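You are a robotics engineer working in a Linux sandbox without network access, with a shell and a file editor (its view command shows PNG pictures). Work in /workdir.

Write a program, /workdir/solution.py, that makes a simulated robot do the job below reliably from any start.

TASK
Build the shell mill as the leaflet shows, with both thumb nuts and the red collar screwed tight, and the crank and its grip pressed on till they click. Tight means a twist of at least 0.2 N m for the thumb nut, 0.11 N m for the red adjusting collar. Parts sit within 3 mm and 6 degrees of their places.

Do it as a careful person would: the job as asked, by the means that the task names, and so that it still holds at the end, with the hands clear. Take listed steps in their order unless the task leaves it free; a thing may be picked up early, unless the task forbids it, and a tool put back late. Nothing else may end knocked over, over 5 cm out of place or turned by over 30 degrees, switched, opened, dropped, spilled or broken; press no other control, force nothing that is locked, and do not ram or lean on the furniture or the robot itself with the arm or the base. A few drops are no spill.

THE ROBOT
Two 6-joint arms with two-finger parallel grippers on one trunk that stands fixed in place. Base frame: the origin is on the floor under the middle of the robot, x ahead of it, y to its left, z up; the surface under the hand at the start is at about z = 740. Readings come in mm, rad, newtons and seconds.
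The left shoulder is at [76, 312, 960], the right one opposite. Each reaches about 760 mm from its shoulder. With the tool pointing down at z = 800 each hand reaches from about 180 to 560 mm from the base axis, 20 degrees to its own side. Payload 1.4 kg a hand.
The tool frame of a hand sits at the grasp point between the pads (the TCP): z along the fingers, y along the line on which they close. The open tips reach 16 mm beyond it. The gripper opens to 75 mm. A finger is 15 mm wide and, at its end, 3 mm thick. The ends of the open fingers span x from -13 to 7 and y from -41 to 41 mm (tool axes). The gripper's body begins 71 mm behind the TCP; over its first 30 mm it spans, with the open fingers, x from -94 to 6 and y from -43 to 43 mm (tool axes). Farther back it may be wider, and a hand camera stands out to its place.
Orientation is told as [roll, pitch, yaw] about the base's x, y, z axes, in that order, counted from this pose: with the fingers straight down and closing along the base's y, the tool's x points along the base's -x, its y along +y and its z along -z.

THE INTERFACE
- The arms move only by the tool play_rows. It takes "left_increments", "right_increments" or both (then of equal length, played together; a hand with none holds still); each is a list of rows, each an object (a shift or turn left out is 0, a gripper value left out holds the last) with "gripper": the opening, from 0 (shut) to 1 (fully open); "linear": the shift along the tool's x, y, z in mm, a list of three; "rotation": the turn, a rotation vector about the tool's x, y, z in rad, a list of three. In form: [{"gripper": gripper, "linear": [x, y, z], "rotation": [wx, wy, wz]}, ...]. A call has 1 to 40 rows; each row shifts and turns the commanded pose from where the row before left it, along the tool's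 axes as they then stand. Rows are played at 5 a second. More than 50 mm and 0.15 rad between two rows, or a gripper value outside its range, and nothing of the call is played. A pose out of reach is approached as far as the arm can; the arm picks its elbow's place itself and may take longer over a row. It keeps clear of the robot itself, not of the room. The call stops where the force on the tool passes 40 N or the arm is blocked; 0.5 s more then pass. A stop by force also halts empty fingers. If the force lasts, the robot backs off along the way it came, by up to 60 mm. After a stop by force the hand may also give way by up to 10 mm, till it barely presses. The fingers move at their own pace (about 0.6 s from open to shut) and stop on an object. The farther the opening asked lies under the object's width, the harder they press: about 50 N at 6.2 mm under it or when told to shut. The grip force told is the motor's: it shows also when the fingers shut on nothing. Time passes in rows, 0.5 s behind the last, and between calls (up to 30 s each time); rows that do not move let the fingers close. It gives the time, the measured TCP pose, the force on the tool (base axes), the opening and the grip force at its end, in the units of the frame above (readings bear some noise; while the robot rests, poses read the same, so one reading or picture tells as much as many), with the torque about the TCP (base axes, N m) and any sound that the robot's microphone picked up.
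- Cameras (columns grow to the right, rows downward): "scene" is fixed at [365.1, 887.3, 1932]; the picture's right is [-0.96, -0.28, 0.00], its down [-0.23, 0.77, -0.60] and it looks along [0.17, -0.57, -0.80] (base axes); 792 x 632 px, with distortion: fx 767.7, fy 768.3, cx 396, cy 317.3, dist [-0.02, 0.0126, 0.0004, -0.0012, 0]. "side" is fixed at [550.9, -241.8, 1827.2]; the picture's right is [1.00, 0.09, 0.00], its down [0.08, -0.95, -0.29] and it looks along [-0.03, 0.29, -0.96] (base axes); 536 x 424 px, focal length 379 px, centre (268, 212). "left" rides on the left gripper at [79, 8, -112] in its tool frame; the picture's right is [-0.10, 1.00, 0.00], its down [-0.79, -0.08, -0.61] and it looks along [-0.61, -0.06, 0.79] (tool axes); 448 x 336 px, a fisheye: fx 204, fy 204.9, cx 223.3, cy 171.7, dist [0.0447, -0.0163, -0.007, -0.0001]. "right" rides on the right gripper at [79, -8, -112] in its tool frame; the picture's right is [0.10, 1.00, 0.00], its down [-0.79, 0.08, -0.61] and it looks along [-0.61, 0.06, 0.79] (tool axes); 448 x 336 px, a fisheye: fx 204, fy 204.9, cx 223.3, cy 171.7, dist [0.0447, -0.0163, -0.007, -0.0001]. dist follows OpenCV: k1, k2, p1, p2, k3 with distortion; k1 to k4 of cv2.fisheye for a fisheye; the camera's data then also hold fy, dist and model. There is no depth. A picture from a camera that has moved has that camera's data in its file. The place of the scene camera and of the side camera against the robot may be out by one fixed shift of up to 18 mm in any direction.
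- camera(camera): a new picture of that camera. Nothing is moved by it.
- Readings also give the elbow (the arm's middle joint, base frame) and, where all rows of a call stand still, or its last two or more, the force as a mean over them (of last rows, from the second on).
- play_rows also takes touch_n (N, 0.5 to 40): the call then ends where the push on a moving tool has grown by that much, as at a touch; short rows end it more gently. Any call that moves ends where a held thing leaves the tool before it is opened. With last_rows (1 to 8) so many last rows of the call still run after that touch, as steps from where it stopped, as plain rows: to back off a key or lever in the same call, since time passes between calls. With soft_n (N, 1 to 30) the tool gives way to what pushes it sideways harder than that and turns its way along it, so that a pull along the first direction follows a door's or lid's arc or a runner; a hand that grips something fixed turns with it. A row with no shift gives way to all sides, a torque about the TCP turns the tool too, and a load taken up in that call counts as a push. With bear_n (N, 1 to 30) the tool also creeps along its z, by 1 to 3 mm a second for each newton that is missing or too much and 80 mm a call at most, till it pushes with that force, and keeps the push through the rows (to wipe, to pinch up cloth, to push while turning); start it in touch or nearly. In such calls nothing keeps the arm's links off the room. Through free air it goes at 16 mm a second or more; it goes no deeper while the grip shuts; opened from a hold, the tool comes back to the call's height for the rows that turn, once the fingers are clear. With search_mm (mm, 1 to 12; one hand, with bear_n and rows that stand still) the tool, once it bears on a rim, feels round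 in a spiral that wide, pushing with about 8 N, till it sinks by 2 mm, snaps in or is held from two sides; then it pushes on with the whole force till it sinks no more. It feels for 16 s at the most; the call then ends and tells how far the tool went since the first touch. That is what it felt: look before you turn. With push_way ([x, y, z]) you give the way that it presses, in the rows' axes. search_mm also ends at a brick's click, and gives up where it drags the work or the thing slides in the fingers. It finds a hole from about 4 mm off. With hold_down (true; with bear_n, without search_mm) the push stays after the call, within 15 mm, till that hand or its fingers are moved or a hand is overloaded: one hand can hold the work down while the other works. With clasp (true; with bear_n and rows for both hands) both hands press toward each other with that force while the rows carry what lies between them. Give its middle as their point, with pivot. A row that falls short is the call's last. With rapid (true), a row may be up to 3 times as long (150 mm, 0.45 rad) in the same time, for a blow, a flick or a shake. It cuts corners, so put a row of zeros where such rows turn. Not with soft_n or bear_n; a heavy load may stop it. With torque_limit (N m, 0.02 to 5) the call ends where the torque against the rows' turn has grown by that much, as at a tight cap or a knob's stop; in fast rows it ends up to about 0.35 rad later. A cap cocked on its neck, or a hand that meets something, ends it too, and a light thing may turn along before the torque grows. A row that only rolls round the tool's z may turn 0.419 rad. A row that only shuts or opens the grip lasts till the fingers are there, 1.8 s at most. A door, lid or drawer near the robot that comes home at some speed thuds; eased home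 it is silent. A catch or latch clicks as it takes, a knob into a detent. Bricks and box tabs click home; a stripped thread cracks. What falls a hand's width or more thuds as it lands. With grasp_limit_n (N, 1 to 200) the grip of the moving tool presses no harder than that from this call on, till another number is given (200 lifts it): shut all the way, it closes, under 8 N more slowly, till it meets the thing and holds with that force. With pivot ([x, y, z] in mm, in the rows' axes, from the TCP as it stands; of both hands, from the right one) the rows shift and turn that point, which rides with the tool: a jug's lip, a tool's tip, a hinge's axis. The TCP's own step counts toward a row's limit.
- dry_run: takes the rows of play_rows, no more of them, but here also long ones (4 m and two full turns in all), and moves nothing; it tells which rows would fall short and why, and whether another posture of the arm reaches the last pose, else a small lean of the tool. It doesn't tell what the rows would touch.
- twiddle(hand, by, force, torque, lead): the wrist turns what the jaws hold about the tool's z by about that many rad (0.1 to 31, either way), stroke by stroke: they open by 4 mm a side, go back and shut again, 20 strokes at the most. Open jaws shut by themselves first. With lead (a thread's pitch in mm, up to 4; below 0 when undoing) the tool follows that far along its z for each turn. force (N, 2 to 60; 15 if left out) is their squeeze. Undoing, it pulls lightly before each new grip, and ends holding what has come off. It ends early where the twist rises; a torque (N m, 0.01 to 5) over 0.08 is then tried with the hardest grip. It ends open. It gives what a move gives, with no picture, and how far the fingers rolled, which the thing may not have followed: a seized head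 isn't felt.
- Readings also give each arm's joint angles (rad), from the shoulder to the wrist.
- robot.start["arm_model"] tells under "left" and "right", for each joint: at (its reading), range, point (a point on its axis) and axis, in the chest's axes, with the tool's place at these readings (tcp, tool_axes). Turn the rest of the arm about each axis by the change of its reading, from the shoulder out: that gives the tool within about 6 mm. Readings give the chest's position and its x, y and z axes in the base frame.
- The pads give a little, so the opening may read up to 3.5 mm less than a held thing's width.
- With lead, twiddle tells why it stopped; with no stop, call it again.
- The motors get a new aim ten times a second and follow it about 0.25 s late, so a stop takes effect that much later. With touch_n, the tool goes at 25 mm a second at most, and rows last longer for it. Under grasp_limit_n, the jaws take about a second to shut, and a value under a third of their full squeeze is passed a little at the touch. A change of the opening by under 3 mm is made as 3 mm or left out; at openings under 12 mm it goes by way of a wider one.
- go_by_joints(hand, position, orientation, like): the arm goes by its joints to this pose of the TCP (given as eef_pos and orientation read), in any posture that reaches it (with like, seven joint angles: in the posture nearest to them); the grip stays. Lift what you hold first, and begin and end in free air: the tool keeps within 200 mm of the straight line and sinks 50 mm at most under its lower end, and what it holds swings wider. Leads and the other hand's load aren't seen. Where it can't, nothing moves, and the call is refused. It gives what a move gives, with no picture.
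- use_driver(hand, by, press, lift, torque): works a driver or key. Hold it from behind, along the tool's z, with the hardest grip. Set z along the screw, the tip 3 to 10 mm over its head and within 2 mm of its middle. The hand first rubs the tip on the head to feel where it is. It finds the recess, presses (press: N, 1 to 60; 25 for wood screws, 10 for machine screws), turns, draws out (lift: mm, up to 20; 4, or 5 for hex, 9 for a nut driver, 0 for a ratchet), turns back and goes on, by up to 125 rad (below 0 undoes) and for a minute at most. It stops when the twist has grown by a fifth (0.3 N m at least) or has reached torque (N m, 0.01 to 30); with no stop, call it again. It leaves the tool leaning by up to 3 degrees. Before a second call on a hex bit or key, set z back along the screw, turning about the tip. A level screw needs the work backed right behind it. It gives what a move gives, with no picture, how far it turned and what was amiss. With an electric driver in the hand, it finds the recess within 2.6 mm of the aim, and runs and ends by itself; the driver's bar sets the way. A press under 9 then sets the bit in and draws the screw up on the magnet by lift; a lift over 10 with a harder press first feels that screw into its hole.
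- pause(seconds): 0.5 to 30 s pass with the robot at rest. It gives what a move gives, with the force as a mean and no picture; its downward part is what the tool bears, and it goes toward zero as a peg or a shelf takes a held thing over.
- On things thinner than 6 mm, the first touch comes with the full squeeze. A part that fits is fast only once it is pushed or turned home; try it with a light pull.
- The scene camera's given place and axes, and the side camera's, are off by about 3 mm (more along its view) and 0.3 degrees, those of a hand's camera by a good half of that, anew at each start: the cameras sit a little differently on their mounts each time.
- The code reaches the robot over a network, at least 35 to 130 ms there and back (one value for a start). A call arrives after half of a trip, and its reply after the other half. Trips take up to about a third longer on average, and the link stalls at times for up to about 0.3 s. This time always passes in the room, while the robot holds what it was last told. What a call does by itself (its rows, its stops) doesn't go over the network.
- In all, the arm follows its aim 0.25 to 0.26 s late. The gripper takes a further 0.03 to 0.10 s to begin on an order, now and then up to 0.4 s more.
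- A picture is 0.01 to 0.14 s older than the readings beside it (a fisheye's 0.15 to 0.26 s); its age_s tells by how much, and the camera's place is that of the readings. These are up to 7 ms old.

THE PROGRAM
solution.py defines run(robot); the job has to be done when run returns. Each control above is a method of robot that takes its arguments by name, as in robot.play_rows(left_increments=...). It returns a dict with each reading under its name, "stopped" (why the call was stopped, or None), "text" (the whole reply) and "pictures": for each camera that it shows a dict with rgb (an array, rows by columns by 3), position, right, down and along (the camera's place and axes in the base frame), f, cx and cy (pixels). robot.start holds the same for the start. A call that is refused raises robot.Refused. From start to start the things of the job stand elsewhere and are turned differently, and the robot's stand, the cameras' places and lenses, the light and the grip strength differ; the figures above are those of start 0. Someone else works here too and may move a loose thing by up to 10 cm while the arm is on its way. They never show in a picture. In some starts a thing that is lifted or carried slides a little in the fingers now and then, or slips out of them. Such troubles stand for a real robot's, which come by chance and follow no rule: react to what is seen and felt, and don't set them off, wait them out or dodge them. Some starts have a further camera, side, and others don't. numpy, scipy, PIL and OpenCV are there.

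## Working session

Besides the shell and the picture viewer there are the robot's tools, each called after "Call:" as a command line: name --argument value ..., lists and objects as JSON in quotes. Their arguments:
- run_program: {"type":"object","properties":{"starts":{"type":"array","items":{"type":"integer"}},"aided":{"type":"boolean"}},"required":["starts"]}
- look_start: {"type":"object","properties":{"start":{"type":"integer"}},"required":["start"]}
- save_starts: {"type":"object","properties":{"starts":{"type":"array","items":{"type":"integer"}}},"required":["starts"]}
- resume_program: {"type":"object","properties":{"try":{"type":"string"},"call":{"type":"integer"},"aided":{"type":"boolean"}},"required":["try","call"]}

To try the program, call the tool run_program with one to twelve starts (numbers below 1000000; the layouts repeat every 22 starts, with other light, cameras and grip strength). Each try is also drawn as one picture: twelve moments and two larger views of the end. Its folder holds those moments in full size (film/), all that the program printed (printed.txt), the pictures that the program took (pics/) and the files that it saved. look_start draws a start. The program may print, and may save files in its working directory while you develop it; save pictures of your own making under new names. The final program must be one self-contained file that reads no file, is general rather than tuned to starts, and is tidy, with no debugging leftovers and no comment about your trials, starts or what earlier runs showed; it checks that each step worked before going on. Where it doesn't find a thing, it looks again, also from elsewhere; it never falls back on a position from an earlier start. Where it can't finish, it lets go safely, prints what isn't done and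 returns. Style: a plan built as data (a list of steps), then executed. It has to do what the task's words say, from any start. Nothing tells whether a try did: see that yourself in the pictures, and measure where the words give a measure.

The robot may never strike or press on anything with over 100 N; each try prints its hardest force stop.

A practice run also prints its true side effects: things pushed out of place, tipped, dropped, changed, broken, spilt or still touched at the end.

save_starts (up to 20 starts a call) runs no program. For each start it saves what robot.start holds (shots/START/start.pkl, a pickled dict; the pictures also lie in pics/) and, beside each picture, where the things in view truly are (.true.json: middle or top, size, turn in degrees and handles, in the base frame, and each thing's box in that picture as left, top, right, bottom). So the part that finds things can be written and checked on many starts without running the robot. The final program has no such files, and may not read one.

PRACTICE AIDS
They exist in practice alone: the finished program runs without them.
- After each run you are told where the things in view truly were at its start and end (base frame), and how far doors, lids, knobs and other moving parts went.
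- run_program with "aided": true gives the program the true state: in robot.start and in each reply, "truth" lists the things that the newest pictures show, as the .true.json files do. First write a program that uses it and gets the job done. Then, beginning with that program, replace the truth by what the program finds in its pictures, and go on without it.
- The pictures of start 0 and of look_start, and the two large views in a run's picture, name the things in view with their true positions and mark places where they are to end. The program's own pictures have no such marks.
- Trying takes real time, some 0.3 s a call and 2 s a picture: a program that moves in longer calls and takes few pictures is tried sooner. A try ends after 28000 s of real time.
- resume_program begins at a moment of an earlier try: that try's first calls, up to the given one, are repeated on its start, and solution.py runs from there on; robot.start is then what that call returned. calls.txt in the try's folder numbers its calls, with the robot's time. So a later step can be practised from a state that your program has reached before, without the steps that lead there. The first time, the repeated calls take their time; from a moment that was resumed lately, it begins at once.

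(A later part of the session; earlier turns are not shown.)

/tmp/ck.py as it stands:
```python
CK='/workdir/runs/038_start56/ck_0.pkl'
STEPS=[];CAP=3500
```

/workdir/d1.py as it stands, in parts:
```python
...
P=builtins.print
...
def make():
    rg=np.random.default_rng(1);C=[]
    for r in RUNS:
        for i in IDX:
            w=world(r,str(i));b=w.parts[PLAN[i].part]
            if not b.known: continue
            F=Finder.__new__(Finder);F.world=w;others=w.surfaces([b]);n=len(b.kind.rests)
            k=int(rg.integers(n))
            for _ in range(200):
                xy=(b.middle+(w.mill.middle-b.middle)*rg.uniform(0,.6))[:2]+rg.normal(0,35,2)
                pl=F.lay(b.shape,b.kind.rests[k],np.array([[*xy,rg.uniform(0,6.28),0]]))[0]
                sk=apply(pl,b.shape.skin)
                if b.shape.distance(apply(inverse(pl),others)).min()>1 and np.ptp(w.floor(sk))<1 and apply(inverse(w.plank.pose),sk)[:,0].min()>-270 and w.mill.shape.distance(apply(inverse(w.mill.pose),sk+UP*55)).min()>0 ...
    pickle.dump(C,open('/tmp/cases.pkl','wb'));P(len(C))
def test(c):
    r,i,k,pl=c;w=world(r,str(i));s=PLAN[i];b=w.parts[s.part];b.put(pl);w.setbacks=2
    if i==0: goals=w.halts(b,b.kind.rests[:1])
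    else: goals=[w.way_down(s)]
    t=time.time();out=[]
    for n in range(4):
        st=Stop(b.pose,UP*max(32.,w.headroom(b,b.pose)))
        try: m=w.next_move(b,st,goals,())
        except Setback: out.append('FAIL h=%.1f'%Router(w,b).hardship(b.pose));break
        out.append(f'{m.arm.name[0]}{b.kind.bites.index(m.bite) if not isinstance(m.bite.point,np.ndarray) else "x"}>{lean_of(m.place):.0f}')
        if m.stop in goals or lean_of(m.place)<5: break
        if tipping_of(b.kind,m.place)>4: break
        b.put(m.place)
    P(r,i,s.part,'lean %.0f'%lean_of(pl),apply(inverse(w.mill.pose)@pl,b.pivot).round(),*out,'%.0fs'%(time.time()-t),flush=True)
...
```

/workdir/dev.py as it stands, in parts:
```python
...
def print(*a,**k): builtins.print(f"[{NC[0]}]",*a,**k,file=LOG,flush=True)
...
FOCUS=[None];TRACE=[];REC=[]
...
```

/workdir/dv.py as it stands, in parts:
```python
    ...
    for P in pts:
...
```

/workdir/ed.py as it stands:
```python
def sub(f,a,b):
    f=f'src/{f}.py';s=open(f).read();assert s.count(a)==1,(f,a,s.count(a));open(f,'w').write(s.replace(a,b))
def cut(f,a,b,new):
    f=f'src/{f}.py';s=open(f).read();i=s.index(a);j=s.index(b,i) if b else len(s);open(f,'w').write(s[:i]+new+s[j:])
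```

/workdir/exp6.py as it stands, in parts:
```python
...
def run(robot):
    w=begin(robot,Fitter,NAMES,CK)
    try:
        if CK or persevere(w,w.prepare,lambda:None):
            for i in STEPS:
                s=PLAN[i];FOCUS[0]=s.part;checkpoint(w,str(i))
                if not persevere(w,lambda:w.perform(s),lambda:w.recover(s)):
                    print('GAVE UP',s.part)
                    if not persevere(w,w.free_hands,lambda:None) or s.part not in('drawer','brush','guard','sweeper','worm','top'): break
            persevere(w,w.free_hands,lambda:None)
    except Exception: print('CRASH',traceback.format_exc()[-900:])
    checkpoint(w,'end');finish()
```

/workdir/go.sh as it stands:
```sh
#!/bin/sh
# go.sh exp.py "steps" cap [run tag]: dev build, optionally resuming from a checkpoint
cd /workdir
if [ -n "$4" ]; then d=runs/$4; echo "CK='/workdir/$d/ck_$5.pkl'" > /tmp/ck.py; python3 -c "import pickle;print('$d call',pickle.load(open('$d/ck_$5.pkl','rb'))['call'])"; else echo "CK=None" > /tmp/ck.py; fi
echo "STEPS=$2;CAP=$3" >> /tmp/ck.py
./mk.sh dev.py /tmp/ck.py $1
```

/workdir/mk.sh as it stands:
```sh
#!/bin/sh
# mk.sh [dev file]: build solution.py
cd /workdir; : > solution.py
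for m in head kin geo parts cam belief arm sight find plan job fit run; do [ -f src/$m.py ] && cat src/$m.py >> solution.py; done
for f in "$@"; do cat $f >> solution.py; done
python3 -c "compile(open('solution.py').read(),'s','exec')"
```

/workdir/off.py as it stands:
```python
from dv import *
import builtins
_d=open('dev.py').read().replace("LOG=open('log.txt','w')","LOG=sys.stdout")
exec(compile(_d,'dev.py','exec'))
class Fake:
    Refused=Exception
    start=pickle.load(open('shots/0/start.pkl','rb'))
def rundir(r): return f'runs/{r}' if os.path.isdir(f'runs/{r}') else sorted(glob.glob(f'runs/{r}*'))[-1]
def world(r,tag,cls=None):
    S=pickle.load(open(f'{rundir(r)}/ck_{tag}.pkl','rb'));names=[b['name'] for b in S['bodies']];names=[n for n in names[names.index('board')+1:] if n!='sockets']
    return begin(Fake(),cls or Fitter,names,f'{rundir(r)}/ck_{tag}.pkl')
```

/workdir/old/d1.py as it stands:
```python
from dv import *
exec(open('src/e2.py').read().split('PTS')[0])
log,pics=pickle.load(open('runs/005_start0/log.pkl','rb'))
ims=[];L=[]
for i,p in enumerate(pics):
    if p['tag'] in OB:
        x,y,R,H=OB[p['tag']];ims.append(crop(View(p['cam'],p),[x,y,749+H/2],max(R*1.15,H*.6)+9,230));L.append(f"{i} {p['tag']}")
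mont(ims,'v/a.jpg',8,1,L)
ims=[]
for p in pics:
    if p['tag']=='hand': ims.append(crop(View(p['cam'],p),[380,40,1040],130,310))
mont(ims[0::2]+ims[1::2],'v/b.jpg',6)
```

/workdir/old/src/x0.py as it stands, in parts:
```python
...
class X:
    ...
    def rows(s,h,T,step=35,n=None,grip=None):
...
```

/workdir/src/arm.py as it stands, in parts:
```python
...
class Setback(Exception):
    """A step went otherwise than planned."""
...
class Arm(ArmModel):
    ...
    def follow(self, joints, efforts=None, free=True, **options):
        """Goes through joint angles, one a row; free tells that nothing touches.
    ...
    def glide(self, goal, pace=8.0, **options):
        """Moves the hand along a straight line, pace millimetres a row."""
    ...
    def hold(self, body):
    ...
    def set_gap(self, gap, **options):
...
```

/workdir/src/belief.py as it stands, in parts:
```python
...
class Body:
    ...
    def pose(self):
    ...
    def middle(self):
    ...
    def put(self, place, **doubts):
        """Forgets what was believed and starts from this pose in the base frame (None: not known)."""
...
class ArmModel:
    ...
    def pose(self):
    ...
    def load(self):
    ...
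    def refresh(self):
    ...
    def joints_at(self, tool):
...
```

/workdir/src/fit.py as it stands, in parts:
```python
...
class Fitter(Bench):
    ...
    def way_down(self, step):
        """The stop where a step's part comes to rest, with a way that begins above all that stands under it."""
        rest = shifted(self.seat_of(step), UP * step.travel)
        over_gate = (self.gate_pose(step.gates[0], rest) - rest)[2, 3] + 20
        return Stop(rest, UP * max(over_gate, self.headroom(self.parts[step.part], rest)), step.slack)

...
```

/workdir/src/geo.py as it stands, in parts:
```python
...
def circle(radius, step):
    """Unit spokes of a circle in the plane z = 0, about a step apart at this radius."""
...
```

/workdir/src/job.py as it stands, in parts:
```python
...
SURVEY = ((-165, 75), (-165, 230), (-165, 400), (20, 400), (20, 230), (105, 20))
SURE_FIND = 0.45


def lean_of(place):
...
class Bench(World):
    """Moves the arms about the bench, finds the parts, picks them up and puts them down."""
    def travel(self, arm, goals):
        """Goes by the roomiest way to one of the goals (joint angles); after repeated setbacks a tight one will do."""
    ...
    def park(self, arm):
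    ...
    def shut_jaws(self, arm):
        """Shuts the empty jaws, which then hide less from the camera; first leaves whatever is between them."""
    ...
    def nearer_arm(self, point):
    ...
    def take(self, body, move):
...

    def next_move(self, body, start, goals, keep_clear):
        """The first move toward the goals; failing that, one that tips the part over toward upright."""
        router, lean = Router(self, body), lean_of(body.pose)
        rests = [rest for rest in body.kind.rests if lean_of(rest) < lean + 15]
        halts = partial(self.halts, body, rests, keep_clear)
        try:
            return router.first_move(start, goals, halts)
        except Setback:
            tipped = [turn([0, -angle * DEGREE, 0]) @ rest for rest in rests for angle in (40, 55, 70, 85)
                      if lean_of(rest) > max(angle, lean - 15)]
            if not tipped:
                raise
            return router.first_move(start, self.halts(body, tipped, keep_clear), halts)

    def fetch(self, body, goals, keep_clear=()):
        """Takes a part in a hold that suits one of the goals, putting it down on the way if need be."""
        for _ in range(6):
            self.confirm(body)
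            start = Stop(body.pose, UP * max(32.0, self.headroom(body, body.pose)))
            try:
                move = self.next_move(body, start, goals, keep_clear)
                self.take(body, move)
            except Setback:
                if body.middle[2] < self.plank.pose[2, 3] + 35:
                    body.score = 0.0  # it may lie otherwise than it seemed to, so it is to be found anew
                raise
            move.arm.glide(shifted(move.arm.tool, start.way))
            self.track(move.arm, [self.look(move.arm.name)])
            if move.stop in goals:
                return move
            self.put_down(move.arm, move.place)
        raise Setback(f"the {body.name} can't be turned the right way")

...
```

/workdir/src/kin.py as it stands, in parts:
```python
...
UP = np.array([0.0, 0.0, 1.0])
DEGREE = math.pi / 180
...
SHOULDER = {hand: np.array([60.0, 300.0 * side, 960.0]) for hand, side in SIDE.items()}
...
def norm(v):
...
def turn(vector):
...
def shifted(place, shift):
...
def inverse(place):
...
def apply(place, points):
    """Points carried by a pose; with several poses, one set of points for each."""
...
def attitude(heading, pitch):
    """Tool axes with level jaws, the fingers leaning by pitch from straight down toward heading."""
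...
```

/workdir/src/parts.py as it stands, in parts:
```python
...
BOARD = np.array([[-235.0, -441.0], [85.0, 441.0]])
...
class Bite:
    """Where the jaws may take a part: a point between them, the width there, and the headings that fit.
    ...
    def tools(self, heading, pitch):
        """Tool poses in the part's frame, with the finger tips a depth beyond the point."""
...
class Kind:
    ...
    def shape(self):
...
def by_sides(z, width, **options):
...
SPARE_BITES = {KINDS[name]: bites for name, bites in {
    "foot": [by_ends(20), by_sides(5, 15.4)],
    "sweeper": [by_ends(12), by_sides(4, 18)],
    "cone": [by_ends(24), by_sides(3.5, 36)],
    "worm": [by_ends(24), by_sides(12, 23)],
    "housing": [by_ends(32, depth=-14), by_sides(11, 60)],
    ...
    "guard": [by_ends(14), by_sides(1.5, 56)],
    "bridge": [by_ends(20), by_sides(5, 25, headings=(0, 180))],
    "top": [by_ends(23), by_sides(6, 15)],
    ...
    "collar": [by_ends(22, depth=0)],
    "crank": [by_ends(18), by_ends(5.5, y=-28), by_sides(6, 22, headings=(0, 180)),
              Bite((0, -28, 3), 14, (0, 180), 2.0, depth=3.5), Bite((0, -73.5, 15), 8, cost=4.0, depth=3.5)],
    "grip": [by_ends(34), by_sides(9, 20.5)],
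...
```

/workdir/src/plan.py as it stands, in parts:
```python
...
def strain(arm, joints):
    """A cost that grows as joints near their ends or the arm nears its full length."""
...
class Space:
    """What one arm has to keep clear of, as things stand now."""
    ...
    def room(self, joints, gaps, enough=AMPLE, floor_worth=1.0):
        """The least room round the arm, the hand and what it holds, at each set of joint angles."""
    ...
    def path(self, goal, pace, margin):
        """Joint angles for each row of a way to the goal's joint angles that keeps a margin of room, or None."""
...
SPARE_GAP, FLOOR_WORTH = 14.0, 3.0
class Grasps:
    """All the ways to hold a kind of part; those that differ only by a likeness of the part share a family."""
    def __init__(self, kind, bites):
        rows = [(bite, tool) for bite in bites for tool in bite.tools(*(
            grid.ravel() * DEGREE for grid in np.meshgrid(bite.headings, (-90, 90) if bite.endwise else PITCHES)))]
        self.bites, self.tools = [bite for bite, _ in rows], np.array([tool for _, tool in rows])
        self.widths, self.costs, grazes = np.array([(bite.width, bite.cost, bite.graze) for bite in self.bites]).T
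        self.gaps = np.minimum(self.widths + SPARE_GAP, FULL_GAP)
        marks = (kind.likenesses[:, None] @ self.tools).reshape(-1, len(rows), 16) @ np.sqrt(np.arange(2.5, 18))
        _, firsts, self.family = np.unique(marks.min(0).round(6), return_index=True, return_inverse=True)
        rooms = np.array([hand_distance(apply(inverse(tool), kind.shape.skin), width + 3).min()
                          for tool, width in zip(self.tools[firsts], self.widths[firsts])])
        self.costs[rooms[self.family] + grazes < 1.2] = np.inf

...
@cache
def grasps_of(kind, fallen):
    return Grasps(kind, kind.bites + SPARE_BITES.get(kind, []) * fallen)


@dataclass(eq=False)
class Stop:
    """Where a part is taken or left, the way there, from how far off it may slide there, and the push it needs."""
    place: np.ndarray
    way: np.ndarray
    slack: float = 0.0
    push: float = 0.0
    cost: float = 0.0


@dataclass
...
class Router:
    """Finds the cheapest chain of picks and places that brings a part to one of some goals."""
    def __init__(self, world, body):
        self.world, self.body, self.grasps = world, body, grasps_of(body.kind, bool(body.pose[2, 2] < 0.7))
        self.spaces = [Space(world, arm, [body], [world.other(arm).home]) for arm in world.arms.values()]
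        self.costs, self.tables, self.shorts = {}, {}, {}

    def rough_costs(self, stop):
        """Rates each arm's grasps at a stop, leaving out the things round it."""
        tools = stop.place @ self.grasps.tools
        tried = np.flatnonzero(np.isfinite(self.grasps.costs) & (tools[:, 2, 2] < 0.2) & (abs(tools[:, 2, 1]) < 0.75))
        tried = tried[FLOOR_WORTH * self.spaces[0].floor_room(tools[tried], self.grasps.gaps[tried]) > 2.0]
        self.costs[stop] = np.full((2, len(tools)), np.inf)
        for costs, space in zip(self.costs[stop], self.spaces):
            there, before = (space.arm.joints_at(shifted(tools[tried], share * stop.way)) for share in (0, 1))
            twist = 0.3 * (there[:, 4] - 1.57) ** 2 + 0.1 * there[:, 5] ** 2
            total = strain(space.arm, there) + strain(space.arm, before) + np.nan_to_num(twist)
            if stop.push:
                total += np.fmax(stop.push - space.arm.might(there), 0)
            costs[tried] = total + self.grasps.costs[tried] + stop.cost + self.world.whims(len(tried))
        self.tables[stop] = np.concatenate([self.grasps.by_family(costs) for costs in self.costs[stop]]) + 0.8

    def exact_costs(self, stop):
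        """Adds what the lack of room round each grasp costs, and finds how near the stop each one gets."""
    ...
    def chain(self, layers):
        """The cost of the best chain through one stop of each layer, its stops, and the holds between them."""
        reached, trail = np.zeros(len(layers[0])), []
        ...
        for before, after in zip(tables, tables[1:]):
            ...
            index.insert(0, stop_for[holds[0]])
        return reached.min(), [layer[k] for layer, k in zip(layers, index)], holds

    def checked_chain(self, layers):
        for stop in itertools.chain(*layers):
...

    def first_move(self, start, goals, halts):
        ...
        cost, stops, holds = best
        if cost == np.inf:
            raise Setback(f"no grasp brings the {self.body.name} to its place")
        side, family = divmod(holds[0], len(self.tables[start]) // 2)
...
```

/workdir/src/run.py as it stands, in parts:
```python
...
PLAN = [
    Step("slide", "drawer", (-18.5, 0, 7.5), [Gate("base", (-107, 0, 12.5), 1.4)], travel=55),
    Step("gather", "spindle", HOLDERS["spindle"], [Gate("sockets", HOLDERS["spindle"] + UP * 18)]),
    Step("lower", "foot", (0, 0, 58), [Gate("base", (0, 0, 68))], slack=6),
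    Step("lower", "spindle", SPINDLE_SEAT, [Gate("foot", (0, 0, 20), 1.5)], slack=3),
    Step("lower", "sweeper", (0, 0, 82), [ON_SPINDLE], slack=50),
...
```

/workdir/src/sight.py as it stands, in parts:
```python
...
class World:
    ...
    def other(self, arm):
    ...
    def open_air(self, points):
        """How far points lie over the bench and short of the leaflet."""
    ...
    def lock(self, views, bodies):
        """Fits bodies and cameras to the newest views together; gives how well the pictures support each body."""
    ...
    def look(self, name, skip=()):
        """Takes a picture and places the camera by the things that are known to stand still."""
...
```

```bash
cd /workdir && python3 - <<'P'
from ed import *
sub('plan','''def grasps_of(kind, fallen):
    return Grasps(kind, kind.bites + SPARE_BITES.get(kind, []) * fallen)''','''def grasps_of(kind, fallen):
    return Grasps(kind, kind.bites + SPARE_BITES[kind] if fallen else kind.bites)


def has_fallen(body):
    return bool(body.kind in SPARE_BITES and body.pose[2, 2] < 0.7)''')
sub('plan','bool(body.pose[2, 2] < 0.7))','has_fallen(body))')
cut('plan','    def checked_chain','        if cost == np.inf:\n            raise','''    def checked_chain(self, layers, checks):
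        """The best chain through stops whose costs are exact, after so many more stops have been worked out."""
        for stop in itertools.chain(*layers):
            if stop not in self.tables:
                self.rough_costs(stop)
        for _ in range(checks):
            cost, stops, _ = self.chain(layers)
            unchecked = [stop for stop in (stops[0], *stops[::-1]) if stop not in self.shorts]
            if cost == np.inf or not unchecked:
                break
            self.exact_costs(unchecked[0])
        layers = [[stop for stop in layer if stop in self.shorts] for layer in layers]
        return self.chain(layers) if all(layers) else (np.inf, [], [])

    def first_move(self, start, goals, halts):
        """The first move of the best chain; halts() gives the stops where the part may be put down on the way."""
        checks = 25 + 10 * self.world.setbacks
        cost = self.checked_chain([[start], goals], checks)[0]
        between_stops = halts() if cost > 13 else []
        routes = [[[start], *[between_stops] * count, goals] for count in range(4 if between_stops else 1)]
        for count, layers in enumerate(routes):
            if count and cost > 6 + 7 * count:
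                cost = min(cost, self.checked_chain(layers, checks)[0])
        cost, stops, holds = min((self.checked_chain(layers, 0) for layers in routes), key=lambda chain: chain[0])
''')
sub('plan','return reached.min(), [layer[k]','return reached.min() + 4 * len(holds), [layer[k]')
cut('job','    def next_move','    def fetch','''    def next_move(self, body, start, goals, keep_clear):
        """The first move toward the goals; a fallen part is first stood up or, failing that, tipped toward upright."""
        router, lean = Router(self, body), lean_of(body.pose)
        rests = [rest for rest in body.kind.rests if lean_of(rest) < lean + 15]
        halts = cache(partial(self.halts, body, rests, keep_clear))
        try:
            return router.first_move(start, self.halts(body, rests[:1], keep_clear) if has_fallen(body) else goals, halts)
        except Setback:
            tipped = [turn([0, -angle * DEGREE, 0]) @ rest for rest in rests for angle in (40, 55, 70, 85)
                      if lean_of(rest) > max(angle, lean - 15)]
            if not tipped:
                raise
            return router.first_move(start, self.halts(body, tipped, keep_clear), halts)

''')
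P
sed -i 's/{b.kind.bites.index(m.bite) if not isinstance(m.bite.point,np.ndarray) else "x"}/{[id(x) for x in b.kind.bites+SPARE_BITES.get(b.kind,[])].index(id(m.bite))}/' d1.py
cat /tmp/d0.txt /tmp/d1.txt | grep -v "lean 0 .*[0-9]>0 [0-9]*s" | grep -v drawer | grep -v "\(brush\|spindle\) lean 180" > /tmp/sel.txt; wc -l /tmp/sel.txt
export OMP_NUM_THREADS=1 OPENBLAS_NUM_THREADS=1; (timeout 550 python3 d1.py run 0 2 /tmp/sel.txt > /tmp/e0.txt 2>&1 & timeout 550 python3 d1.py run 1 2 /tmp/sel.txt > /tmp/e1.txt 2>&1; wait); cat /tmp/e0.txt /tmp/e1.txt | wc -l;  cat /tmp/e0.txt /tmp/e1.txt | sort -k2,2n | cut -d' ' -f3- | sed 's/\[.*\]//' | awk '{printf "%s | ", $0} NR%3==0{print ""}'
```

```text
95 /tmp/sel.txt
82
foot lean 180  l2>140 6s | foot lean 0  FAIL h=inf 0s | foot lean 180  FAIL h=inf 6s | 
spindle lean 92  l1>0 2s | spindle lean 92  l1>0 1s | spindle lean 92  FAIL h=inf 16s | 
sweeper lean 180  r4>180 r7>90 r0>0 25s | sweeper lean 180  r7>90 r0>0 7s | sweeper lean 180  r7>90 r0>0 8s | 
sweeper lean 90  r6>90 l0>0 12s | sweeper lean 180  r7>90 r0>0 16s | sweeper lean 90  r6>90 l0>0 12s | 
cone lean 112  l0>27 19s | cone lean 180  l0>110 r0>27 38s | cone lean 112  r2>112 l0>27 39s | 
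cone lean 180  r0>110 r0>72 41s | cone lean 112  l0>27 22s | cone lean 112  l0>27 21s | 
cone lean 112  l0>72 26s | cone lean 180  l0>110 l0>27 37s | cone lean 112  l0>27 21s | 
worm lean 90  r0>90 r0>0 13s | worm lean 180  r2>90 r0>0 10s | worm lean 90  r1>90 l0>0 12s | 
housing lean 90  l0>0 5s | housing lean 90  l0>90 r0>0 23s | housing lean 180  l0>140 11s | 
housing lean 90  l0>0 2s | housing lean 90  l0>90 r0>0 35s | housing lean 90  l0>0 2s | 
ring lean 90  l0>90 r0>0 13s | ring lean 180  r0>90 r0>0 7s | ring lean 90  r0>0 1s | 
ring lean 90  r0>0 1s | ring lean 90  r0>0 5s | hopper lean 180  r0>140 11s | 
hopper lean 180  r0>140 10s | hopper lean 61  FAIL h=inf 3s | hopper lean 61  r1>61 r1>0 5s | 
hopper lean 61  r1>61 r1>0 4s | hopper lean 180  r0>140 10s | hopper lean 61  r1>0 0s | 
hopper lean 180  r1>140 11s | hopper lean 180  r0>140 9s | hopper lean 61  l1>0 1s | 
hopper lean 180  r0>140 9s | guard lean 90  l0>0 2s | guard lean 90  l0>90 l0>0 9s | 
guard lean 90  l2>90 r0>0 10s | guard lean 90  l0>90 l0>0 8s | guard lean 180  l2>90 r0>0 7s | 
bridge lean 139  FAIL h=inf 5s | bridge lean 180  FAIL h=inf 4s | bridge lean 180  FAIL h=inf 4s | 
bridge lean 90  l1>90 l0>0 5s | bridge lean 139  FAIL h=inf 5s | top lean 72  l0>72 l0>0 5s | 
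top lean 180  l2>95 11s | top lean 180  l2>95 13s | left nut lean 90  l0>0 3s | 
left nut lean 90  l2>0 5s | left nut lean 90  l1>90 l0>0 5s | left nut lean 90  l0>0 2s | 
left nut lean 90  r0>90 r0>0 14s | left nut lean 180  r2>90 r0>0 5s | left nut lean 90  l2>0 4s | 
right nut lean 90  r0>90 l0>0 10s | collar lean 90  l0>0 1s | collar lean 180  l0>90 l0>0 6s | 
collar lean 90  l0>90 l0>0 7s | collar lean 180  l0>90 r0>0 3s | collar lean 180  l0>90 l0>0 2s | 
collar lean 90  l0>90 r0>0 4s | collar lean 180  l0>90 l0>0 4s | crank lean 90  r0>20 143s | 
crank lean 177  FAIL h=inf 14s | brush lean 88  l1>88 l1>0 6s | brush lean 88  l1>0 3s | 
grip lean 180  r2>81 r0>0 9s | grip lean 81  r1>81 r0>0 3s | grip lean 180  r0>180 r2>81 r0>0 15s | 
grip lean 180  r0>180 r2>81 r0>0 13s | 
```

```bash
cd /workdir && python3 - <<'P'
from ed import *
sub('parts','by_sides(5, 25, headings=(0, 180))','by_sides(5, 25, headings=(90, 270))')
sub('parts','''by_sides(6, 22, headings=(0, 180)),
              Bite((0, -28, 3), 14, (0, 180), 2.0, depth=3.5), Bite((0, -73.5, 15), 8, cost=4.0, depth=3.5)],''','''by_sides(6, 22, headings=(90, 270)),
              Bite((0, -28, 3), 14, (90, 270), 2.0, depth=3.5), Bite((0, -73.5, 15), 8, (0, 180), 4.0, depth=3.5)],''')
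sub('plan','''def grasps_of(kind, fallen):
    return Grasps(kind, kind.bites + SPARE_BITES[kind] if fallen else kind.bites)


def has_fallen(body):
    return bool(body.kind in SPARE_BITES and body.pose[2, 2] < 0.7)''','''def grasps_of(kind, fallen):
    return Grasps(kind, kind.bites + SPARE_BITES.get(kind, []) if fallen else kind.bites)''')
sub('plan','has_fallen(body))','bool(body.pose[2, 2] < 0.7))')
sub('plan','''        self.gaps = np.minimum(self.widths''','''        self.spare = np.array([all(bite is not own for own in kind.bites) for bite in self.bites])
        self.gaps = np.minimum(self.widths''')
sub('plan','''    """Where a part is taken or left, the way there, from how far off it may slide there, and the push it needs."""
''','''    """Where a part is taken or left, the way there, from how far off it may slide there, and the push it needs.

    No spare bite will do at a fussy stop."""
''')
sub('plan','''    push: float = 0.0
    cost: float = 0.0
''','''    push: float = 0.0
    cost: float = 0.0
    fussy: bool = False
''')
sub('plan','''        tools = stop.place @ self.grasps.tools
        tried = np.flatnonzero(np.isfinite(self.grasps.costs) & (tools[:, 2, 2] < 0.2)''','''        tools, usable = stop.place @ self.grasps.tools, np.isfinite(self.grasps.costs) & ~(self.grasps.spare & stop.fussy)
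        tried = np.flatnonzero(usable & (tools[:, 2, 2] < 0.2)''')
sub('fit','rest)), step.slack)','rest)), step.slack, fussy=True)')
sub('job','''; a fallen part is first stood up or, failing that, tipped toward upright."""''','''; failing that, one that tips the part over toward upright."""''')
sub('job','self.halts(body, rests[:1], keep_clear) if has_fallen(body) else goals','goals')
P
cat /tmp/d0.txt /tmp/d1.txt | grep "FAIL" | grep -v drawer  > /tmp/sel.txt; wc -l /tmp/sel.txt
export OMP_NUM_THREADS=1 OPENBLAS_NUM_THREADS=1; (timeout 550 python3 d1.py run 0 2 /tmp/sel.txt > /tmp/e0.txt 2>&1 & timeout 550 python3 d1.py run 1 2 /tmp/sel.txt > /tmp/e1.txt 2>&1; wait); cat /tmp/e0.txt /tmp/e1.txt | wc -l;  cat /tmp/e0.txt /tmp/e1.txt | sort -k2,2n
```

```text
28 /tmp/sel.txt
28
036_start23 2 foot lean 180 [-217.   75.   10.] l2>140 6s
036_start38 2 foot lean 0 [151.  71.   1.] FAIL h=inf 0s
036_start39 2 foot lean 180 [-20. 103.  10.] FAIL h=inf 6s
036_start37 3 spindle lean 92 [  5. 119.   6.] FAIL h=inf 14s
038_start47 3 spindle lean 92 [ -6. 119.   6.] FAIL h=inf 10s
036_start24 4 sweeper lean 180 [-166.  -97.    6.] r7>90 r0>0 16s
036_start28 4 sweeper lean 180 [ -24. -168.    6.] r7>90 r0>0 19s
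036_start29 5 cone lean 112 [ -3. 210.  15.] l2>112 l0>0 3s
036_start38 6 worm lean 90 [ -19. -299.   11.] r1>90 r0>0 3s
038_start47 7 housing lean 90 [ 57. 189.  30.] l1>90 l0>0 4s
036_start28 9 hopper lean 61 [  17. -317.   30.] FAIL h=inf 3s
038_start44 10 guard lean 180 [-52. 323.   7.] l2>90 l0>0 6s
036_start24 11 bridge lean 139 [-48. 196.  13.] FAIL h=inf 4s
036_start28 11 bridge lean 180 [-135.  303.   10.] l2>140 FAIL h=0.9 7s
036_start30 11 bridge lean 180 [-14. 246.  10.] l2>140 FAIL h=1.5 8s
036_start35 11 bridge lean 90 [-26. 164.  11.] l1>90 l0>0 2s
036_start37 11 bridge lean 139 [-151.  240.   13.] FAIL h=inf 4s
038_start48 11 bridge lean 139 [-14. 167.  13.] FAIL h=inf 4s
038_start49 11 bridge lean 180 [-37. 170.  10.] FAIL h=inf 4s
036_start28 12 top lean 180 [107. 154.   3.] l2>95 9s
036_start38 12 top lean 180 [ 22. 116.  12.] l2>95 10s
036_start30 13 left nut lean 90 [ 52. 134.  14.] l1>90 r0>0 3s
038_start48 13 left nut lean 180 [-122.  -77.    7.] r2>90 r0>0 3s
036_start23 17 crank lean 90 [-144. -160.    9.] r0>20 47s
036_start24 17 crank lean 177 [ -14. -121.    9.] FAIL h=inf 7s
036_start39 17 crank lean 90 [  26. -278.    9.] r1>90 l0>20 121s
038_start49 18 brush lean 88 [ 11. 119.   7.] FAIL h=inf 8s
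036_start24 19 grip lean 81 [  54. -128.   13.] r1>81 r0>0 2s
```

```bash
cd /workdir && python3 - <<'P'
from ed import *
sub('job','''    def fetch(self''','''    def shoves(self, arm, body):
        """Clear pushes of the shut jaws against a part: the cost, the tool's first pose and its way."""
        skin, before, after = apply(body.pose, body.shape.skin), Space(self, arm), Space(self, arm, [body])
        attitudes = attitude(*(grid.ravel() * DEGREE for grid in np.meshgrid(range(-90, 91, 15), range(5, 50, 10))))
        for way in circle(1, 0.39):
            swept = skin + np.linspace(0.2, 1, 5)[:, None, None] * way * SHOVE
            gaps, ahead = after.tree.query(swept)[0], apply(inverse(self.plank.pose), swept[-1])[:, 0]
            if gaps.min() < 3 or self.open_air(swept + 2 * UP).min() < 0 or ahead.min() < BOARD[0, 0]:
                continue
            spot = (body.middle + self.random.choice(skin)) / 2
            rear = ((skin - spot) @ way)[abs((skin - spot) @ np.cross(UP, way)) < 12].min(initial=0.0)
            tip = np.append((spot + way * (rear - 16))[:2], skin[:, 2].min() + 7)
            tools = pose(attitudes, tip) @ pose(position=-16 * UP)
            first, last, over = (arm.joints_at(shifted(tools, shift)) for shift in (0, way * (SHOVE + 10), UP * 40))
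            costs = strain(arm, first) + strain(arm, last) + strain(arm, over)
            tried = np.flatnonzero(np.isfinite(costs))
            if len(tried):
                rooms = [space.room(joints[tried], 0.0, 10.0, FLOOR_WORTH)
                         for space, joints in ((before, first), (after, last), (before, over))]
                costs += norm(swept[-1].mean(0) - SHOULDER[arm.name]) / 30 - min(gaps[-1].min(), 60) / 20
                yield from ((costs[k], tools[k], way * (SHOVE + 10)) for k in tried[np.min(rooms, 0) > 3])

    def shove(self, body):
        """Pushes a part that can't be taken where it lies toward more open ground, if there is room for that."""
        arm = self.nearer_arm(body.middle)
        self.park(self.other(arm))
        self.shut_jaws(arm)
        for _, tool, way in sorted(self.shoves(arm, body), key=lambda shove: shove[0])[:1]:
            print("  shove", body.name, way.round())  #DEV
            self.travel(arm, [arm.joints_at(shifted(tool, UP * 40))])
            self.lock([self.look(arm.name, skip=[body])], [body])
            arm.glide(tool, pace=5.0)
            body.put(shifted(body.pose, way))
            body.put(None)
            arm.glide(shifted(tool, way), pace=4.0, free=False)
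            arm.glide(shifted(tool, 0.8 * way + UP * 50))

    def fetch(self''')
sub('job','SURE_FIND = 0.45\n','SURE_FIND, SHOVE = 0.45, 45.0\n')
cut('job','            try:\n                move = self.next_move','            move.arm.glide(shifted(move.arm.tool, start.way))','''            move = None
            try:
                move = self.next_move(body, start, goals, keep_clear)
                self.take(body, move)
            except Setback:
                if body.middle[2] < self.plank.pose[2, 3] + 35:
                    stuck = not move and body.score > 0.35 and self.setbacks > 2
                    body.score = 0.0  # it may lie otherwise than it seemed to, so it is to be found anew
                    if stuck:
                        self.shove(body)
                raise
''')
P
cat > d2.py <<'P'
from d1 import *
C=pickle.load(open('/tmp/cases.pkl','rb'))
keep={tuple(l.split()[:2]) for f in('e0','e1') for l in open(f'/tmp/{f}.txt') if 'FAIL' in l}
for r,i,k,pl in C:
    if (r,str(i)) not in keep: continue
    w=world(r,str(i));b=w.parts[PLAN[i].part];b.put(pl);w.setbacks=3;a=w.nearer_arm(b.middle);t=time.time()
    o=w.other(a);o.motors=o.home;o.refresh()
    S=sorted(w.shoves(a,b),key=lambda s:s[0])
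    P(r,b.name,round(lean_of(pl)),apply(inverse(w.mill.pose)@pl,b.pivot).round(),len(S),S and (round(S[0][0],1),hp(S[0][1]),S[0][2].round()),'%.1fs'%(time.time()-t))
P
python3 d2.py
```

```text
036_start24 bridge 139 [-48. 196.  13.] 0 [] 0.1s
036_start24 crank 177 [ -14. -121.    9.] 26 (15.9, 'h60 p35', array([-55.,   0.,   0.])) 0.7s
036_start28 hopper 61 [  17. -317.   30.] 341 (15.1, 'h-45 p35', array([-21., -51.,   0.])) 0.6s
036_start28 bridge 180 [-135.  303.   10.] 519 (9.8, 'h-75 p5', array([-51.,  21.,   0.])) 0.3s
036_start30 bridge 180 [-14. 246.  10.] 457 (11.4, 'h-90 p5', array([-55.,   0.,   0.])) 0.3s
036_start37 spindle 92 [  5. 119.   6.] 2 (20.3, 'h-15 p45', array([55.,  0.,  0.])) 0.1s
036_start37 bridge 139 [-151.  240.   13.] 0 [] 0.0s
036_start38 foot 0 [151.  71.   1.] 0 [] 0.1s
036_start39 foot 180 [-20. 103.  10.] 0 [] 0.1s
038_start47 spindle 92 [ -6. 119.   6.] 20 (19.3, 'h-75 p25', array([55.,  0.,  0.])) 0.1s
038_start48 bridge 139 [-14. 167.  13.] 0 [] 0.1s
038_start49 bridge 180 [-37. 170.  10.] 101 (14.5, 'h-75 p25', array([-55.,   0.,   0.])) 0.3s
038_start49 brush 88 [ 11. 119.   7.] 5 (20.8, 'h-75 p35', array([55.,  0.,  0.])) 0.1s
```

```bash
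cd /workdir && python3 - <<'P'
from ed import *
sub('job','''        for way in circle(1, 0.39):
''','''        tightest, lowest = min(after.tree.query(skin)[0].min(), 4) - 1, min(self.open_air(skin).min(), 0) - 2
        for way in circle(1, 0.39):
''')
sub('job','if gaps.min() < 3 or self.open_air(swept + 2 * UP).min() < 0 or','if gaps.min() < tightest or self.open_air(swept).min() < lowest or')
P
grep -l "slipped" runs/*/log.txt runs/*/printed.txt; grep -h -B7 -A6 "slipped" runs/03[4-9]*/log.txt | cut -c1-200 | head -90; cat src/run.py | tail -22; cat q.sh
```

```text
runs/028_start5/log.txt
runs/030_start21/log.txt
runs/036_start28/log.txt
runs/036_start37/log.txt
runs/038_start44/log.txt
runs/038_start53/log.txt
runs/038_start64/log.txt
runs/038_start65/log.txt
runs/041_start1002/log.txt
runs/040_start1001/printed.txt
runs/040_start1007/printed.txt
runs/047_start2005/printed.txt
runs/048_start2015/printed.txt
runs/048_start2017/printed.txt
runs/048_start2020/printed.txt
[426]   move right (0, -58.0, 32) from [  22. -405.   20.] h-51 p55 to [ -0.  -0. 120.] h80 p55 short 0.0 cpu 0.1
[429]   hover 0.51
[431]   hover 0.53
[432]   grasp miss [ 0.17 -0.04  0.72]
[433]   gap 19.5 21 56.3
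[435]   track 0.73 slid 0.2 0.2
[436] STOPPED stopped in row 4 (right hand): the held thing left the tool; the commanded pose is now the measured one
[437] Setback: the hopper has slipped out of the jaws
[437]    at perform lower bring insert carry travel arrive follow check_hold
[437] CHECKPOINT f437 t 706.5 cpu 62
[445] found hopper:0.68
[448]   confirm hopper 0.7
[448]   route hopper cost 5.0 n 1 checked 2
[448]   move right (0, -58.0, 32) from [  -5. -375.   20.] h-43 p60 to [  0.  -0. 120.] h80 p60 short 0.0 cpu 0.1
--
[308]   move left (0, 0, 21) from [  3. 259.  16.] h-7 p55 to [-0. -0. 68.] h-0 p55 short 23.0 cpu 1.0
[311]   hover 0.56
[313]   hover 0.55
[314]   grasp miss [-0.43  0.32 -0.3 ]
[315]   gap 59.7 60 53.9
[317]   track 0.60 slid 1.0 0.1
[318] STOPPED stopped in row 5 (left hand): the held thing left the tool; the commanded pose is now the measured one
[319] Setback: the housing has slipped out of the jaws
[319]    at perform lower bring insert carry travel arrive follow check_hold
[319] CHECKPOINT f319 t 530.8 cpu 52
[329] found housing:0.71
[332]   confirm housing 0.74
[332]   route housing cost 7.7 n 1 checked 2
[332]   move left (0, 0, 21) from [  0. 209.  16.] h-6 p55 to [-0.  0. 68.] h-0 p55 short 23.0 cpu 1.1
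--
[47]   route left nut cost 4.0 n 1 checked 2
[47]   move left (0, 0, 9.5) from [-169.   16.    7.] h-35 p5 to [-216.  259.    0.] h0 p5 short 0.0 cpu 0.7
[50]   hover 0.64
[52]   hover 0.55
[53]   grasp miss [ 0.25 -0.56  0.44]
[54]   gap 26.2 27.6 49.8
[55] STOPPED stopped in row 5 (left hand): the held thing left the tool; the commanded pose is now the measured one
[56] Setback: the left nut has slipped out of the jaws
[56]    at perform slide clear_way move_to_free_spot fetch glide arrive follow check_hold
[56] CHECKPOINT f56 t 98.5 cpu 22
[63]   confirm drawer 0.57
[63]   route drawer cost 4.4 n 1 checked 2
[63]   move right (-54, 0, 24) from [  -3. -180.   22.] h0 p50 to [-74.  -0.  12.] h-0 p50 short 0.0 cpu 0.2
[66]   hover 0.54
--
[481]   route left nut cost 4.1 n 1 checked 2
[481]   move left (0, 0, 9.5) from [-176.   16.    7.] h-32 p50 to [  0.  58. 178.] h-0 p50 short 0.0 cpu 0.7
[484]   hover 0.50
[486]   hover 0.50
[487]   grasp miss [-0.43 -0.42  0.2 ]
[488]   gap 26.2 27.6 49.4
[489] STOPPED stopped in row 5 (left hand): the held thing left the tool; the commanded pose is now the measured one
[490] Setback: the left nut has slipped out of the jaws
[490]    at perform screw lower bring fetch glide arrive follow check_hold
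[490] CHECKPOINT f490 t 757.7 cpu 50
[498] found left nut:0.70
[501]   confirm left nut 0.64
[501]   route left nut cost 2.2 n 1 checked 2
[501]   move right (0, 0, 9.5) from [-177.   16.    7.] h35 p55 to [ -0.  58. 178.] h70 p55 short 0.0 cpu 0.6
--
[392]   route housing cost 6.8 n 1 checked 2
[392]   move left (0, 0, 21) from [-158. -130.   16.] h-34 p60 to [ 0.  0. 68.] h0 p60 short 6.0 cpu 1.3
[396]   hover 0.54
[398]   hover 0.61
[399]   grasp miss [ 1.03 -0.01  0.62]
[400]   gap 59.4 60 53.3
[401] STOPPED stopped in row 4 (left hand): the held thing left the tool; the commanded pose is now the measured one
[402] Setback: the housing has slipped out of the jaws
[402]    at perform lower bring fetch glide arrive follow check_hold
[402] CHECKPOINT f402 t 741.5 cpu 87
[410] found housing:0.65
[412]   confirm housing 0.55
[412]   route housing cost 6.6 n 1 checked 2
[412]   move left (0, 0, 21) from [-158. -128.   16.] h-35 p60 to [-0.  0. 68.] h0 p60 short 6.0 cpu 1.2
--
[1026]   move right (0, 0, 13.8) from [  54. -389.   11.] h28 p46 to [  0.  -0. 199.] h30 p45 short 0.0 cpu 0.3
[1029]   hover 0.63
[1031]   hover 0.57
[1032]   grasp miss [-0.04  0.34 -0.34]
[1033]   gap 20.7 22 52.9
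[1035]   track 0.56 slid 0.1 0.8
[1036] STOPPED stopped in row 4 (right hand): the held thing left the tool; the commanded pose is now the measured one
[1037] Setback: the crank has slipped out of the jaws
[1037]    at perform press lower bring insert carry travel arrive follow check_hold
[1037] CHECKPOINT f1037 t 1817.8 cpu 111
[1046] found crank:0.51
[1049]   confirm crank 0.61
[1049]   route crank cost 2.8 n 1 checked 2
[1049]   move right (0, 0, 13.8) from [  69. -337.   11.] h48 p40 to [ -0.  -0. 199.] h40 p40 short 0.0 cpu 0.3
--

def persevere(fitter, action, remedy):
    """Tries an action, and after each setback a remedy and then the action again; tells if it worked."""
    for fitter.setbacks in range(ATTEMPTS):
        try:
            if fitter.setbacks:
                remedy()
            action()
            return True
        except Exception as trouble:  # a refused call or a failed fit counts too: the hands must still be freed
            print("Setback:", trouble)
            trouble_log(fitter)  #DEV
    return False


def run(robot):
    fitter, left = Fitter(robot, dict.fromkeys(step.part for step in PLAN)), list(PLAN)
    if persevere(fitter, fitter.prepare, lambda: None):
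        while left and persevere(fitter, lambda: fitter.perform(left[0]), lambda: fitter.recover(left[0])):
            left.pop(0)
        persevere(fitter, fitter.free_hands, lambda: None)
    print("Not done: " + ", ".join(f"{step.skill} ({step.part})" for step in left) if left else "The mill is built.")
#!/bin/sh
# q.sh run: setbacks of all starts
for d in runs/$1_*; do echo "== $d"; grep -E "Setback|   at |GAVE|CRASH|STOPPED|TEXT|Error" $d/log.txt | sed -e 's/; the commanded pose.*//' -e 's/Setback: //' | awk '/   at /{sub(/.*   at (perform )?/,"");printf " @%s",$0;next}{printf "\n%s",$0}' | cut -c1-170 | uniq -f1 -c | sed 's/^ *1 //;s/^ *//' | grep -v '^$'; done
```

```bash
cd /workdir && cat > exp12.py <<'P'
DROPPED=set();_carry=Bench.carry;RG=np.random.default_rng()
def carry(w,arm,place):
    b=arm.held
    if b.name in DROPPED or FOCUS[0]!=b.name or FOCUS[1]=='gather' or b.name=='drawer': return _carry(w,arm,place)
    DROPPED.add(b.name)
    def arrive(path):
        n=int(RG.integers(4,7));_p=arm.play
        def play(rows,*a,**k):
            del arm.play
            rows[max(0,len(rows)-2)]['gripper']=min(1,(arm.gap+10)/75);return arm.play(rows,*a,**k)
        arm.play=play;arm.follow(path[:n],free=False)
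        print('DROP',b.name,n,'height %.0f'%(apply(b.pose,b.shape.skin)[:,2].min()-w.plank.pose[2,3]))
        b.put(None);arm.hold(None);arm.set_gap(arm.gap);raise Setback('dropped on purpose '+b.name)
    arm.arrive=arrive
    try: _carry(w,arm,place)
    finally: del arm.arrive
Bench.carry=carry
FOCUS.append(None)
P
sed 's/FOCUS\[0\]=s.part;/FOCUS[:]=s.part,s.skill;/' exp6.py >> exp12.py; ./go.sh exp12.py "range(20)" 7000
```

```text
(no output)
```

Call:
run_program --starts '[2020,2005,2009,2014]' --aided true

```text
start 2020: the program ran to its end; ended at 3967 s after 2200 calls; force stops 0; side effects: none; picture: runs/049_start2020/film.png
truly, at the start (base frame, mm): meal drawer middle [589.0, -192.0, 771.0], turned 94.0 degrees; brass foot bush middle [301.0, 152.0, 750.0], turned -97.0 degrees; mill spindle middle [580.0, 145.0, 822.0], turned -90.0 degrees; orange sweeper middle [359.0, -268.0, 755.0], turned 17.0 degrees; cone burr middle [451.0, 434.0, 761.0], turned -151.0 degrees; feed worm middle [306.0, -263.0, 752.0], turned 173.0 degrees; burr housing middle [615.0, 333.0, 765.0], turned 110.0 degrees; ring burr middle [364.0, -398.0, 762.0], turned 156.0 degrees; green hopper middle [528.0, -406.0, 769.0], turned -66.0 degrees; finger guard middle [338.0, 245.0, 756.0], turned -108.0 degrees; mill bridge middle [505.0, 260.0, 759.0], turned -90.0 degrees; white top bush middle [668.0, 3.0, 751.0], turned 67.0 degrees; burr brush middle [540.0, 370.0, 794.0], turned -90.0 degrees; thumb nut middle [357.0, -37.0, 756.0], turned 111.0 degrees; thumb nut middle [410.0, -17.0, 756.0], turned -41.0 degrees; red adjusting collar middle [604.0, 208.0, 760.0], turned -88.0 degrees
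truly, at the end (base frame, mm): meal drawer middle [534.0, 0.0, 779.0], turned -90.0 degrees; brass foot bush middle [555.0, 0.0, 817.0], turned -42.0 degrees; mill spindle middle [555.0, -1.0, 883.0], turned 88.0 degrees; orange sweeper middle [555.0, 0.0, 837.0], turned 88.0 degrees; cone burr middle [555.0, -1.0, 855.0], turned -171.0 degrees; feed worm middle [555.0, -1.0, 879.0], turned 99.0 degrees; burr housing middle [555.0, -1.0, 833.0], turned 90.0 degrees; ring burr middle [555.0, 0.0, 856.0], turned 108.0 degrees; green hopper middle [555.0, -1.0, 889.0], turned 90.0 degrees; finger guard middle [555.0, -2.0, 899.0], turned -152.0 degrees; mill bridge middle [556.0, -1.0, 919.0], turned -90.0 degrees; white top bush middle [555.0, -1.0, 926.0], turned 85.0 degrees; burr brush middle [482.0, -74.0, 802.0], turned -51.0 degrees; thumb nut middle [555.0, 57.0, 926.0], turned 152.0 degrees; thumb nut middle [555.0, -59.0, 926.0], turned -117.0 degrees; red adjusting collar middle [556.0, -1.0, 932.0], turned -126.0 degrees

start 2005: the program ran to its end; ended at 3224 s after 1892 calls; force stops 0; side effects: none; picture: runs/049_start2005/film.png
truly, at the start (base frame, mm): meal drawer middle [597.0, -183.0, 771.0], turned 144.0 degrees; brass foot bush middle [681.0, -45.0, 750.0], turned 58.0 degrees; mill spindle middle [580.0, 145.0, 822.0], turned -90.0 degrees; orange sweeper middle [333.0, -221.0, 755.0], turned 150.0 degrees; cone burr middle [371.0, 216.0, 761.0], turned -115.0 degrees; feed worm middle [472.0, -288.0, 761.0], turned 113.0 degrees; burr housing middle [578.0, 252.0, 765.0], turned 82.0 degrees; ring burr middle [375.0, -310.0, 762.0], turned 4.0 degrees; green hopper middle [590.0, -359.0, 769.0], turned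 136.0 degrees; finger guard middle [332.0, 318.0, 756.0], turned -29.0 degrees; mill bridge middle [485.0, 262.0, 759.0], turned 92.0 degrees; white top bush middle [513.0, 160.0, 760.0], turned 6.0 degrees; burr brush middle [540.0, 370.0, 794.0], turned -90.0 degrees; thumb nut middle [394.0, -66.0, 756.0], turned -89.0 degrees; thumb nut middle [311.0, 4.0, 749.0], turned 18.0 degrees; red adjusting collar middle [467.0, 424.0, 760.0], turned 8.0 degrees
truly, at the end (base frame, mm): meal drawer middle [534.0, -1.0, 779.0], turned -90.0 degrees; brass foot bush middle [555.0, 0.0, 817.0], turned 43.0 degrees; mill spindle middle [555.0, -1.0, 883.0], turned -127.0 degrees; orange sweeper middle [554.0, 0.0, 837.0], turned 88.0 degrees; cone burr middle [554.0, -1.0, 855.0], turned -171.0 degrees; feed worm middle [555.0, -1.0, 879.0], turned 109.0 degrees; burr housing middle [555.0, 0.0, 833.0], turned 90.0 degrees; ring burr middle [555.0, 0.0, 856.0], turned 35.0 degrees; green hopper middle [555.0, 0.0, 889.0], turned -91.0 degrees; finger guard middle [555.0, -1.0, 899.0], turned -94.0 degrees; mill bridge middle [555.0, -1.0, 919.0], turned 89.0 degrees; white top bush middle [555.0, -1.0, 926.0], turned -5.0 degrees; burr brush middle [481.0, -74.0, 802.0], turned -86.0 degrees; thumb nut middle [555.0, -58.0, 926.0], turned 161.0 degrees; thumb nut middle [555.0, 58.0, 926.0], turned -42.0 degrees; red adjusting collar middle [555.0, -1.0, 932.0], turned -9.0 degrees

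start 2009: the program ran to its end; ended at 1126 s after 455 calls; force stops 0; side effects: none; picture: runs/049_start2009/film.png
truly, at the start (base frame, mm): meal drawer middle [550.0, -280.0, 771.0], turned -90.0 degrees; brass foot bush middle [418.0, -148.0, 759.0], turned 170.0 degrees; mill spindle middle [580.0, 45.0, 822.0], turned -90.0 degrees; orange sweeper middle [348.0, -335.0, 755.0], turned -149.0 degrees; cone burr middle [463.0, 205.0, 761.0], turned -40.0 degrees; feed worm middle [290.0, -226.0, 751.0], turned 78.0 degrees; burr housing middle [416.0, 359.0, 762.0], turned -3.0 degrees; ring burr middle [353.0, -504.0, 762.0], turned 164.0 degrees; green hopper middle [589.0, -459.0, 769.0], turned 122.0 degrees; finger guard middle [337.0, 210.0, 756.0], turned 25.0 degrees; mill bridge middle [561.0, 144.0, 759.0], turned 175.0 degrees; white top bush middle [587.0, 95.0, 760.0], turned -175.0 degrees; burr brush middle [540.0, 270.0, 794.0], turned -90.0 degrees; thumb nut middle [342.0, 39.0, 756.0], turned 4.0 degrees; thumb nut middle [328.0, -53.0, 756.0], turned -120.0 degrees; red adjusting collar middle [617.0, 224.0, 760.0], turned 95.0 degrees
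truly, at the end (base frame, mm): meal drawer middle [534.0, -100.0, 779.0], turned -90.0 degrees; brass foot bush middle [555.0, -100.0, 817.0], turned -158.0 degrees; mill spindle middle [370.0, 121.0, 755.0], turned 163.0 degrees; orange sweeper middle [348.0, -335.0, 755.0], turned -149.0 degrees; cone burr middle [463.0, 205.0, 761.0], turned -40.0 degrees; feed worm middle [290.0, -226.0, 751.0], turned 78.0 degrees; burr housing middle [416.0, 359.0, 762.0], turned -3.0 degrees; ring burr middle [353.0, -504.0, 762.0], turned 164.0 degrees; green hopper middle [589.0, -459.0, 769.0], turned 122.0 degrees; finger guard middle [337.0, 210.0, 756.0], turned 25.0 degrees; mill bridge middle [561.0, 144.0, 759.0], turned 175.0 degrees; white top bush middle [587.0, 95.0, 760.0], turned -175.0 degrees; burr brush middle [540.0, 270.0, 794.0], turned -90.0 degrees; thumb nut middle [342.0, 39.0, 756.0], turned 5.0 degrees; thumb nut middle [328.0, -53.0, 756.0], turned -120.0 degrees; red adjusting collar middle [617.0, 224.0, 760.0], turned 95.0 degrees

start 2014: the program ran to its end; ended at 2012 s after 1056 calls; force stops 0; side effects: none; picture: runs/049_start2014/film.png
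truly, at the start (base frame, mm): meal drawer middle [550.0, -180.0, 771.0], turned -90.0 degrees; brass foot bush middle [344.0, 84.0, 759.0], turned 153.0 degrees; mill spindle middle [580.0, 145.0, 822.0], turned -90.0 degrees; orange sweeper middle [657.0, -174.0, 749.0], turned -94.0 degrees; cone burr middle [454.0, 200.0, 761.0], turned 116.0 degrees; feed worm middle [508.0, -330.0, 761.0], turned 63.0 degrees; burr housing middle [590.0, 260.0, 765.0], turned -90.0 degrees; ring burr middle [349.0, -305.0, 762.0], turned -35.0 degrees; green hopper middle [628.0, -362.0, 769.0], turned -128.0 degrees; finger guard middle [363.0, 278.0, 756.0], turned -121.0 degrees; mill bridge middle [505.0, 260.0, 759.0], turned -90.0 degrees; white top bush middle [400.0, 89.0, 760.0], turned 176.0 degrees; burr brush middle [540.0, 370.0, 794.0], turned -90.0 degrees; thumb nut middle [375.0, 37.0, 756.0], turned 160.0 degrees; thumb nut middle [365.0, 190.0, 756.0], turned 66.0 degrees; red adjusting collar middle [422.0, 422.0, 760.0], turned -135.0 degrees
truly, at the end (base frame, mm): meal drawer middle [534.0, 1.0, 779.0], turned -91.0 degrees; brass foot bush middle [557.0, 5.0, 824.0], turned 144.0 degrees; mill spindle middle [580.0, 145.0, 822.0], turned 3.0 degrees; orange sweeper middle [657.0, -174.0, 749.0], turned -94.0 degrees; cone burr middle [454.0, 200.0, 761.0], turned 116.0 degrees; feed worm middle [508.0, -330.0, 761.0], turned 63.0 degrees; burr housing middle [590.0, 260.0, 765.0], turned -90.0 degrees; ring burr middle [349.0, -305.0, 762.0], turned -35.0 degrees; green hopper middle [628.0, -362.0, 769.0], turned -128.0 degrees; finger guard middle [363.0, 278.0, 756.0], turned -121.0 degrees; mill bridge middle [505.0, 260.0, 759.0], turned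 -90.0 degrees; white top bush middle [400.0, 89.0, 760.0], turned 176.0 degrees; burr brush middle [540.0, 370.0, 794.0], turned -90.0 degrees; thumb nut middle [440.0, -262.0, 756.0], turned 165.0 degrees; thumb nut middle [365.0, 190.0, 756.0], turned 66.0 degrees; red adjusting collar middle [422.0, 422.0, 760.0], turned -135.0 degrees
```

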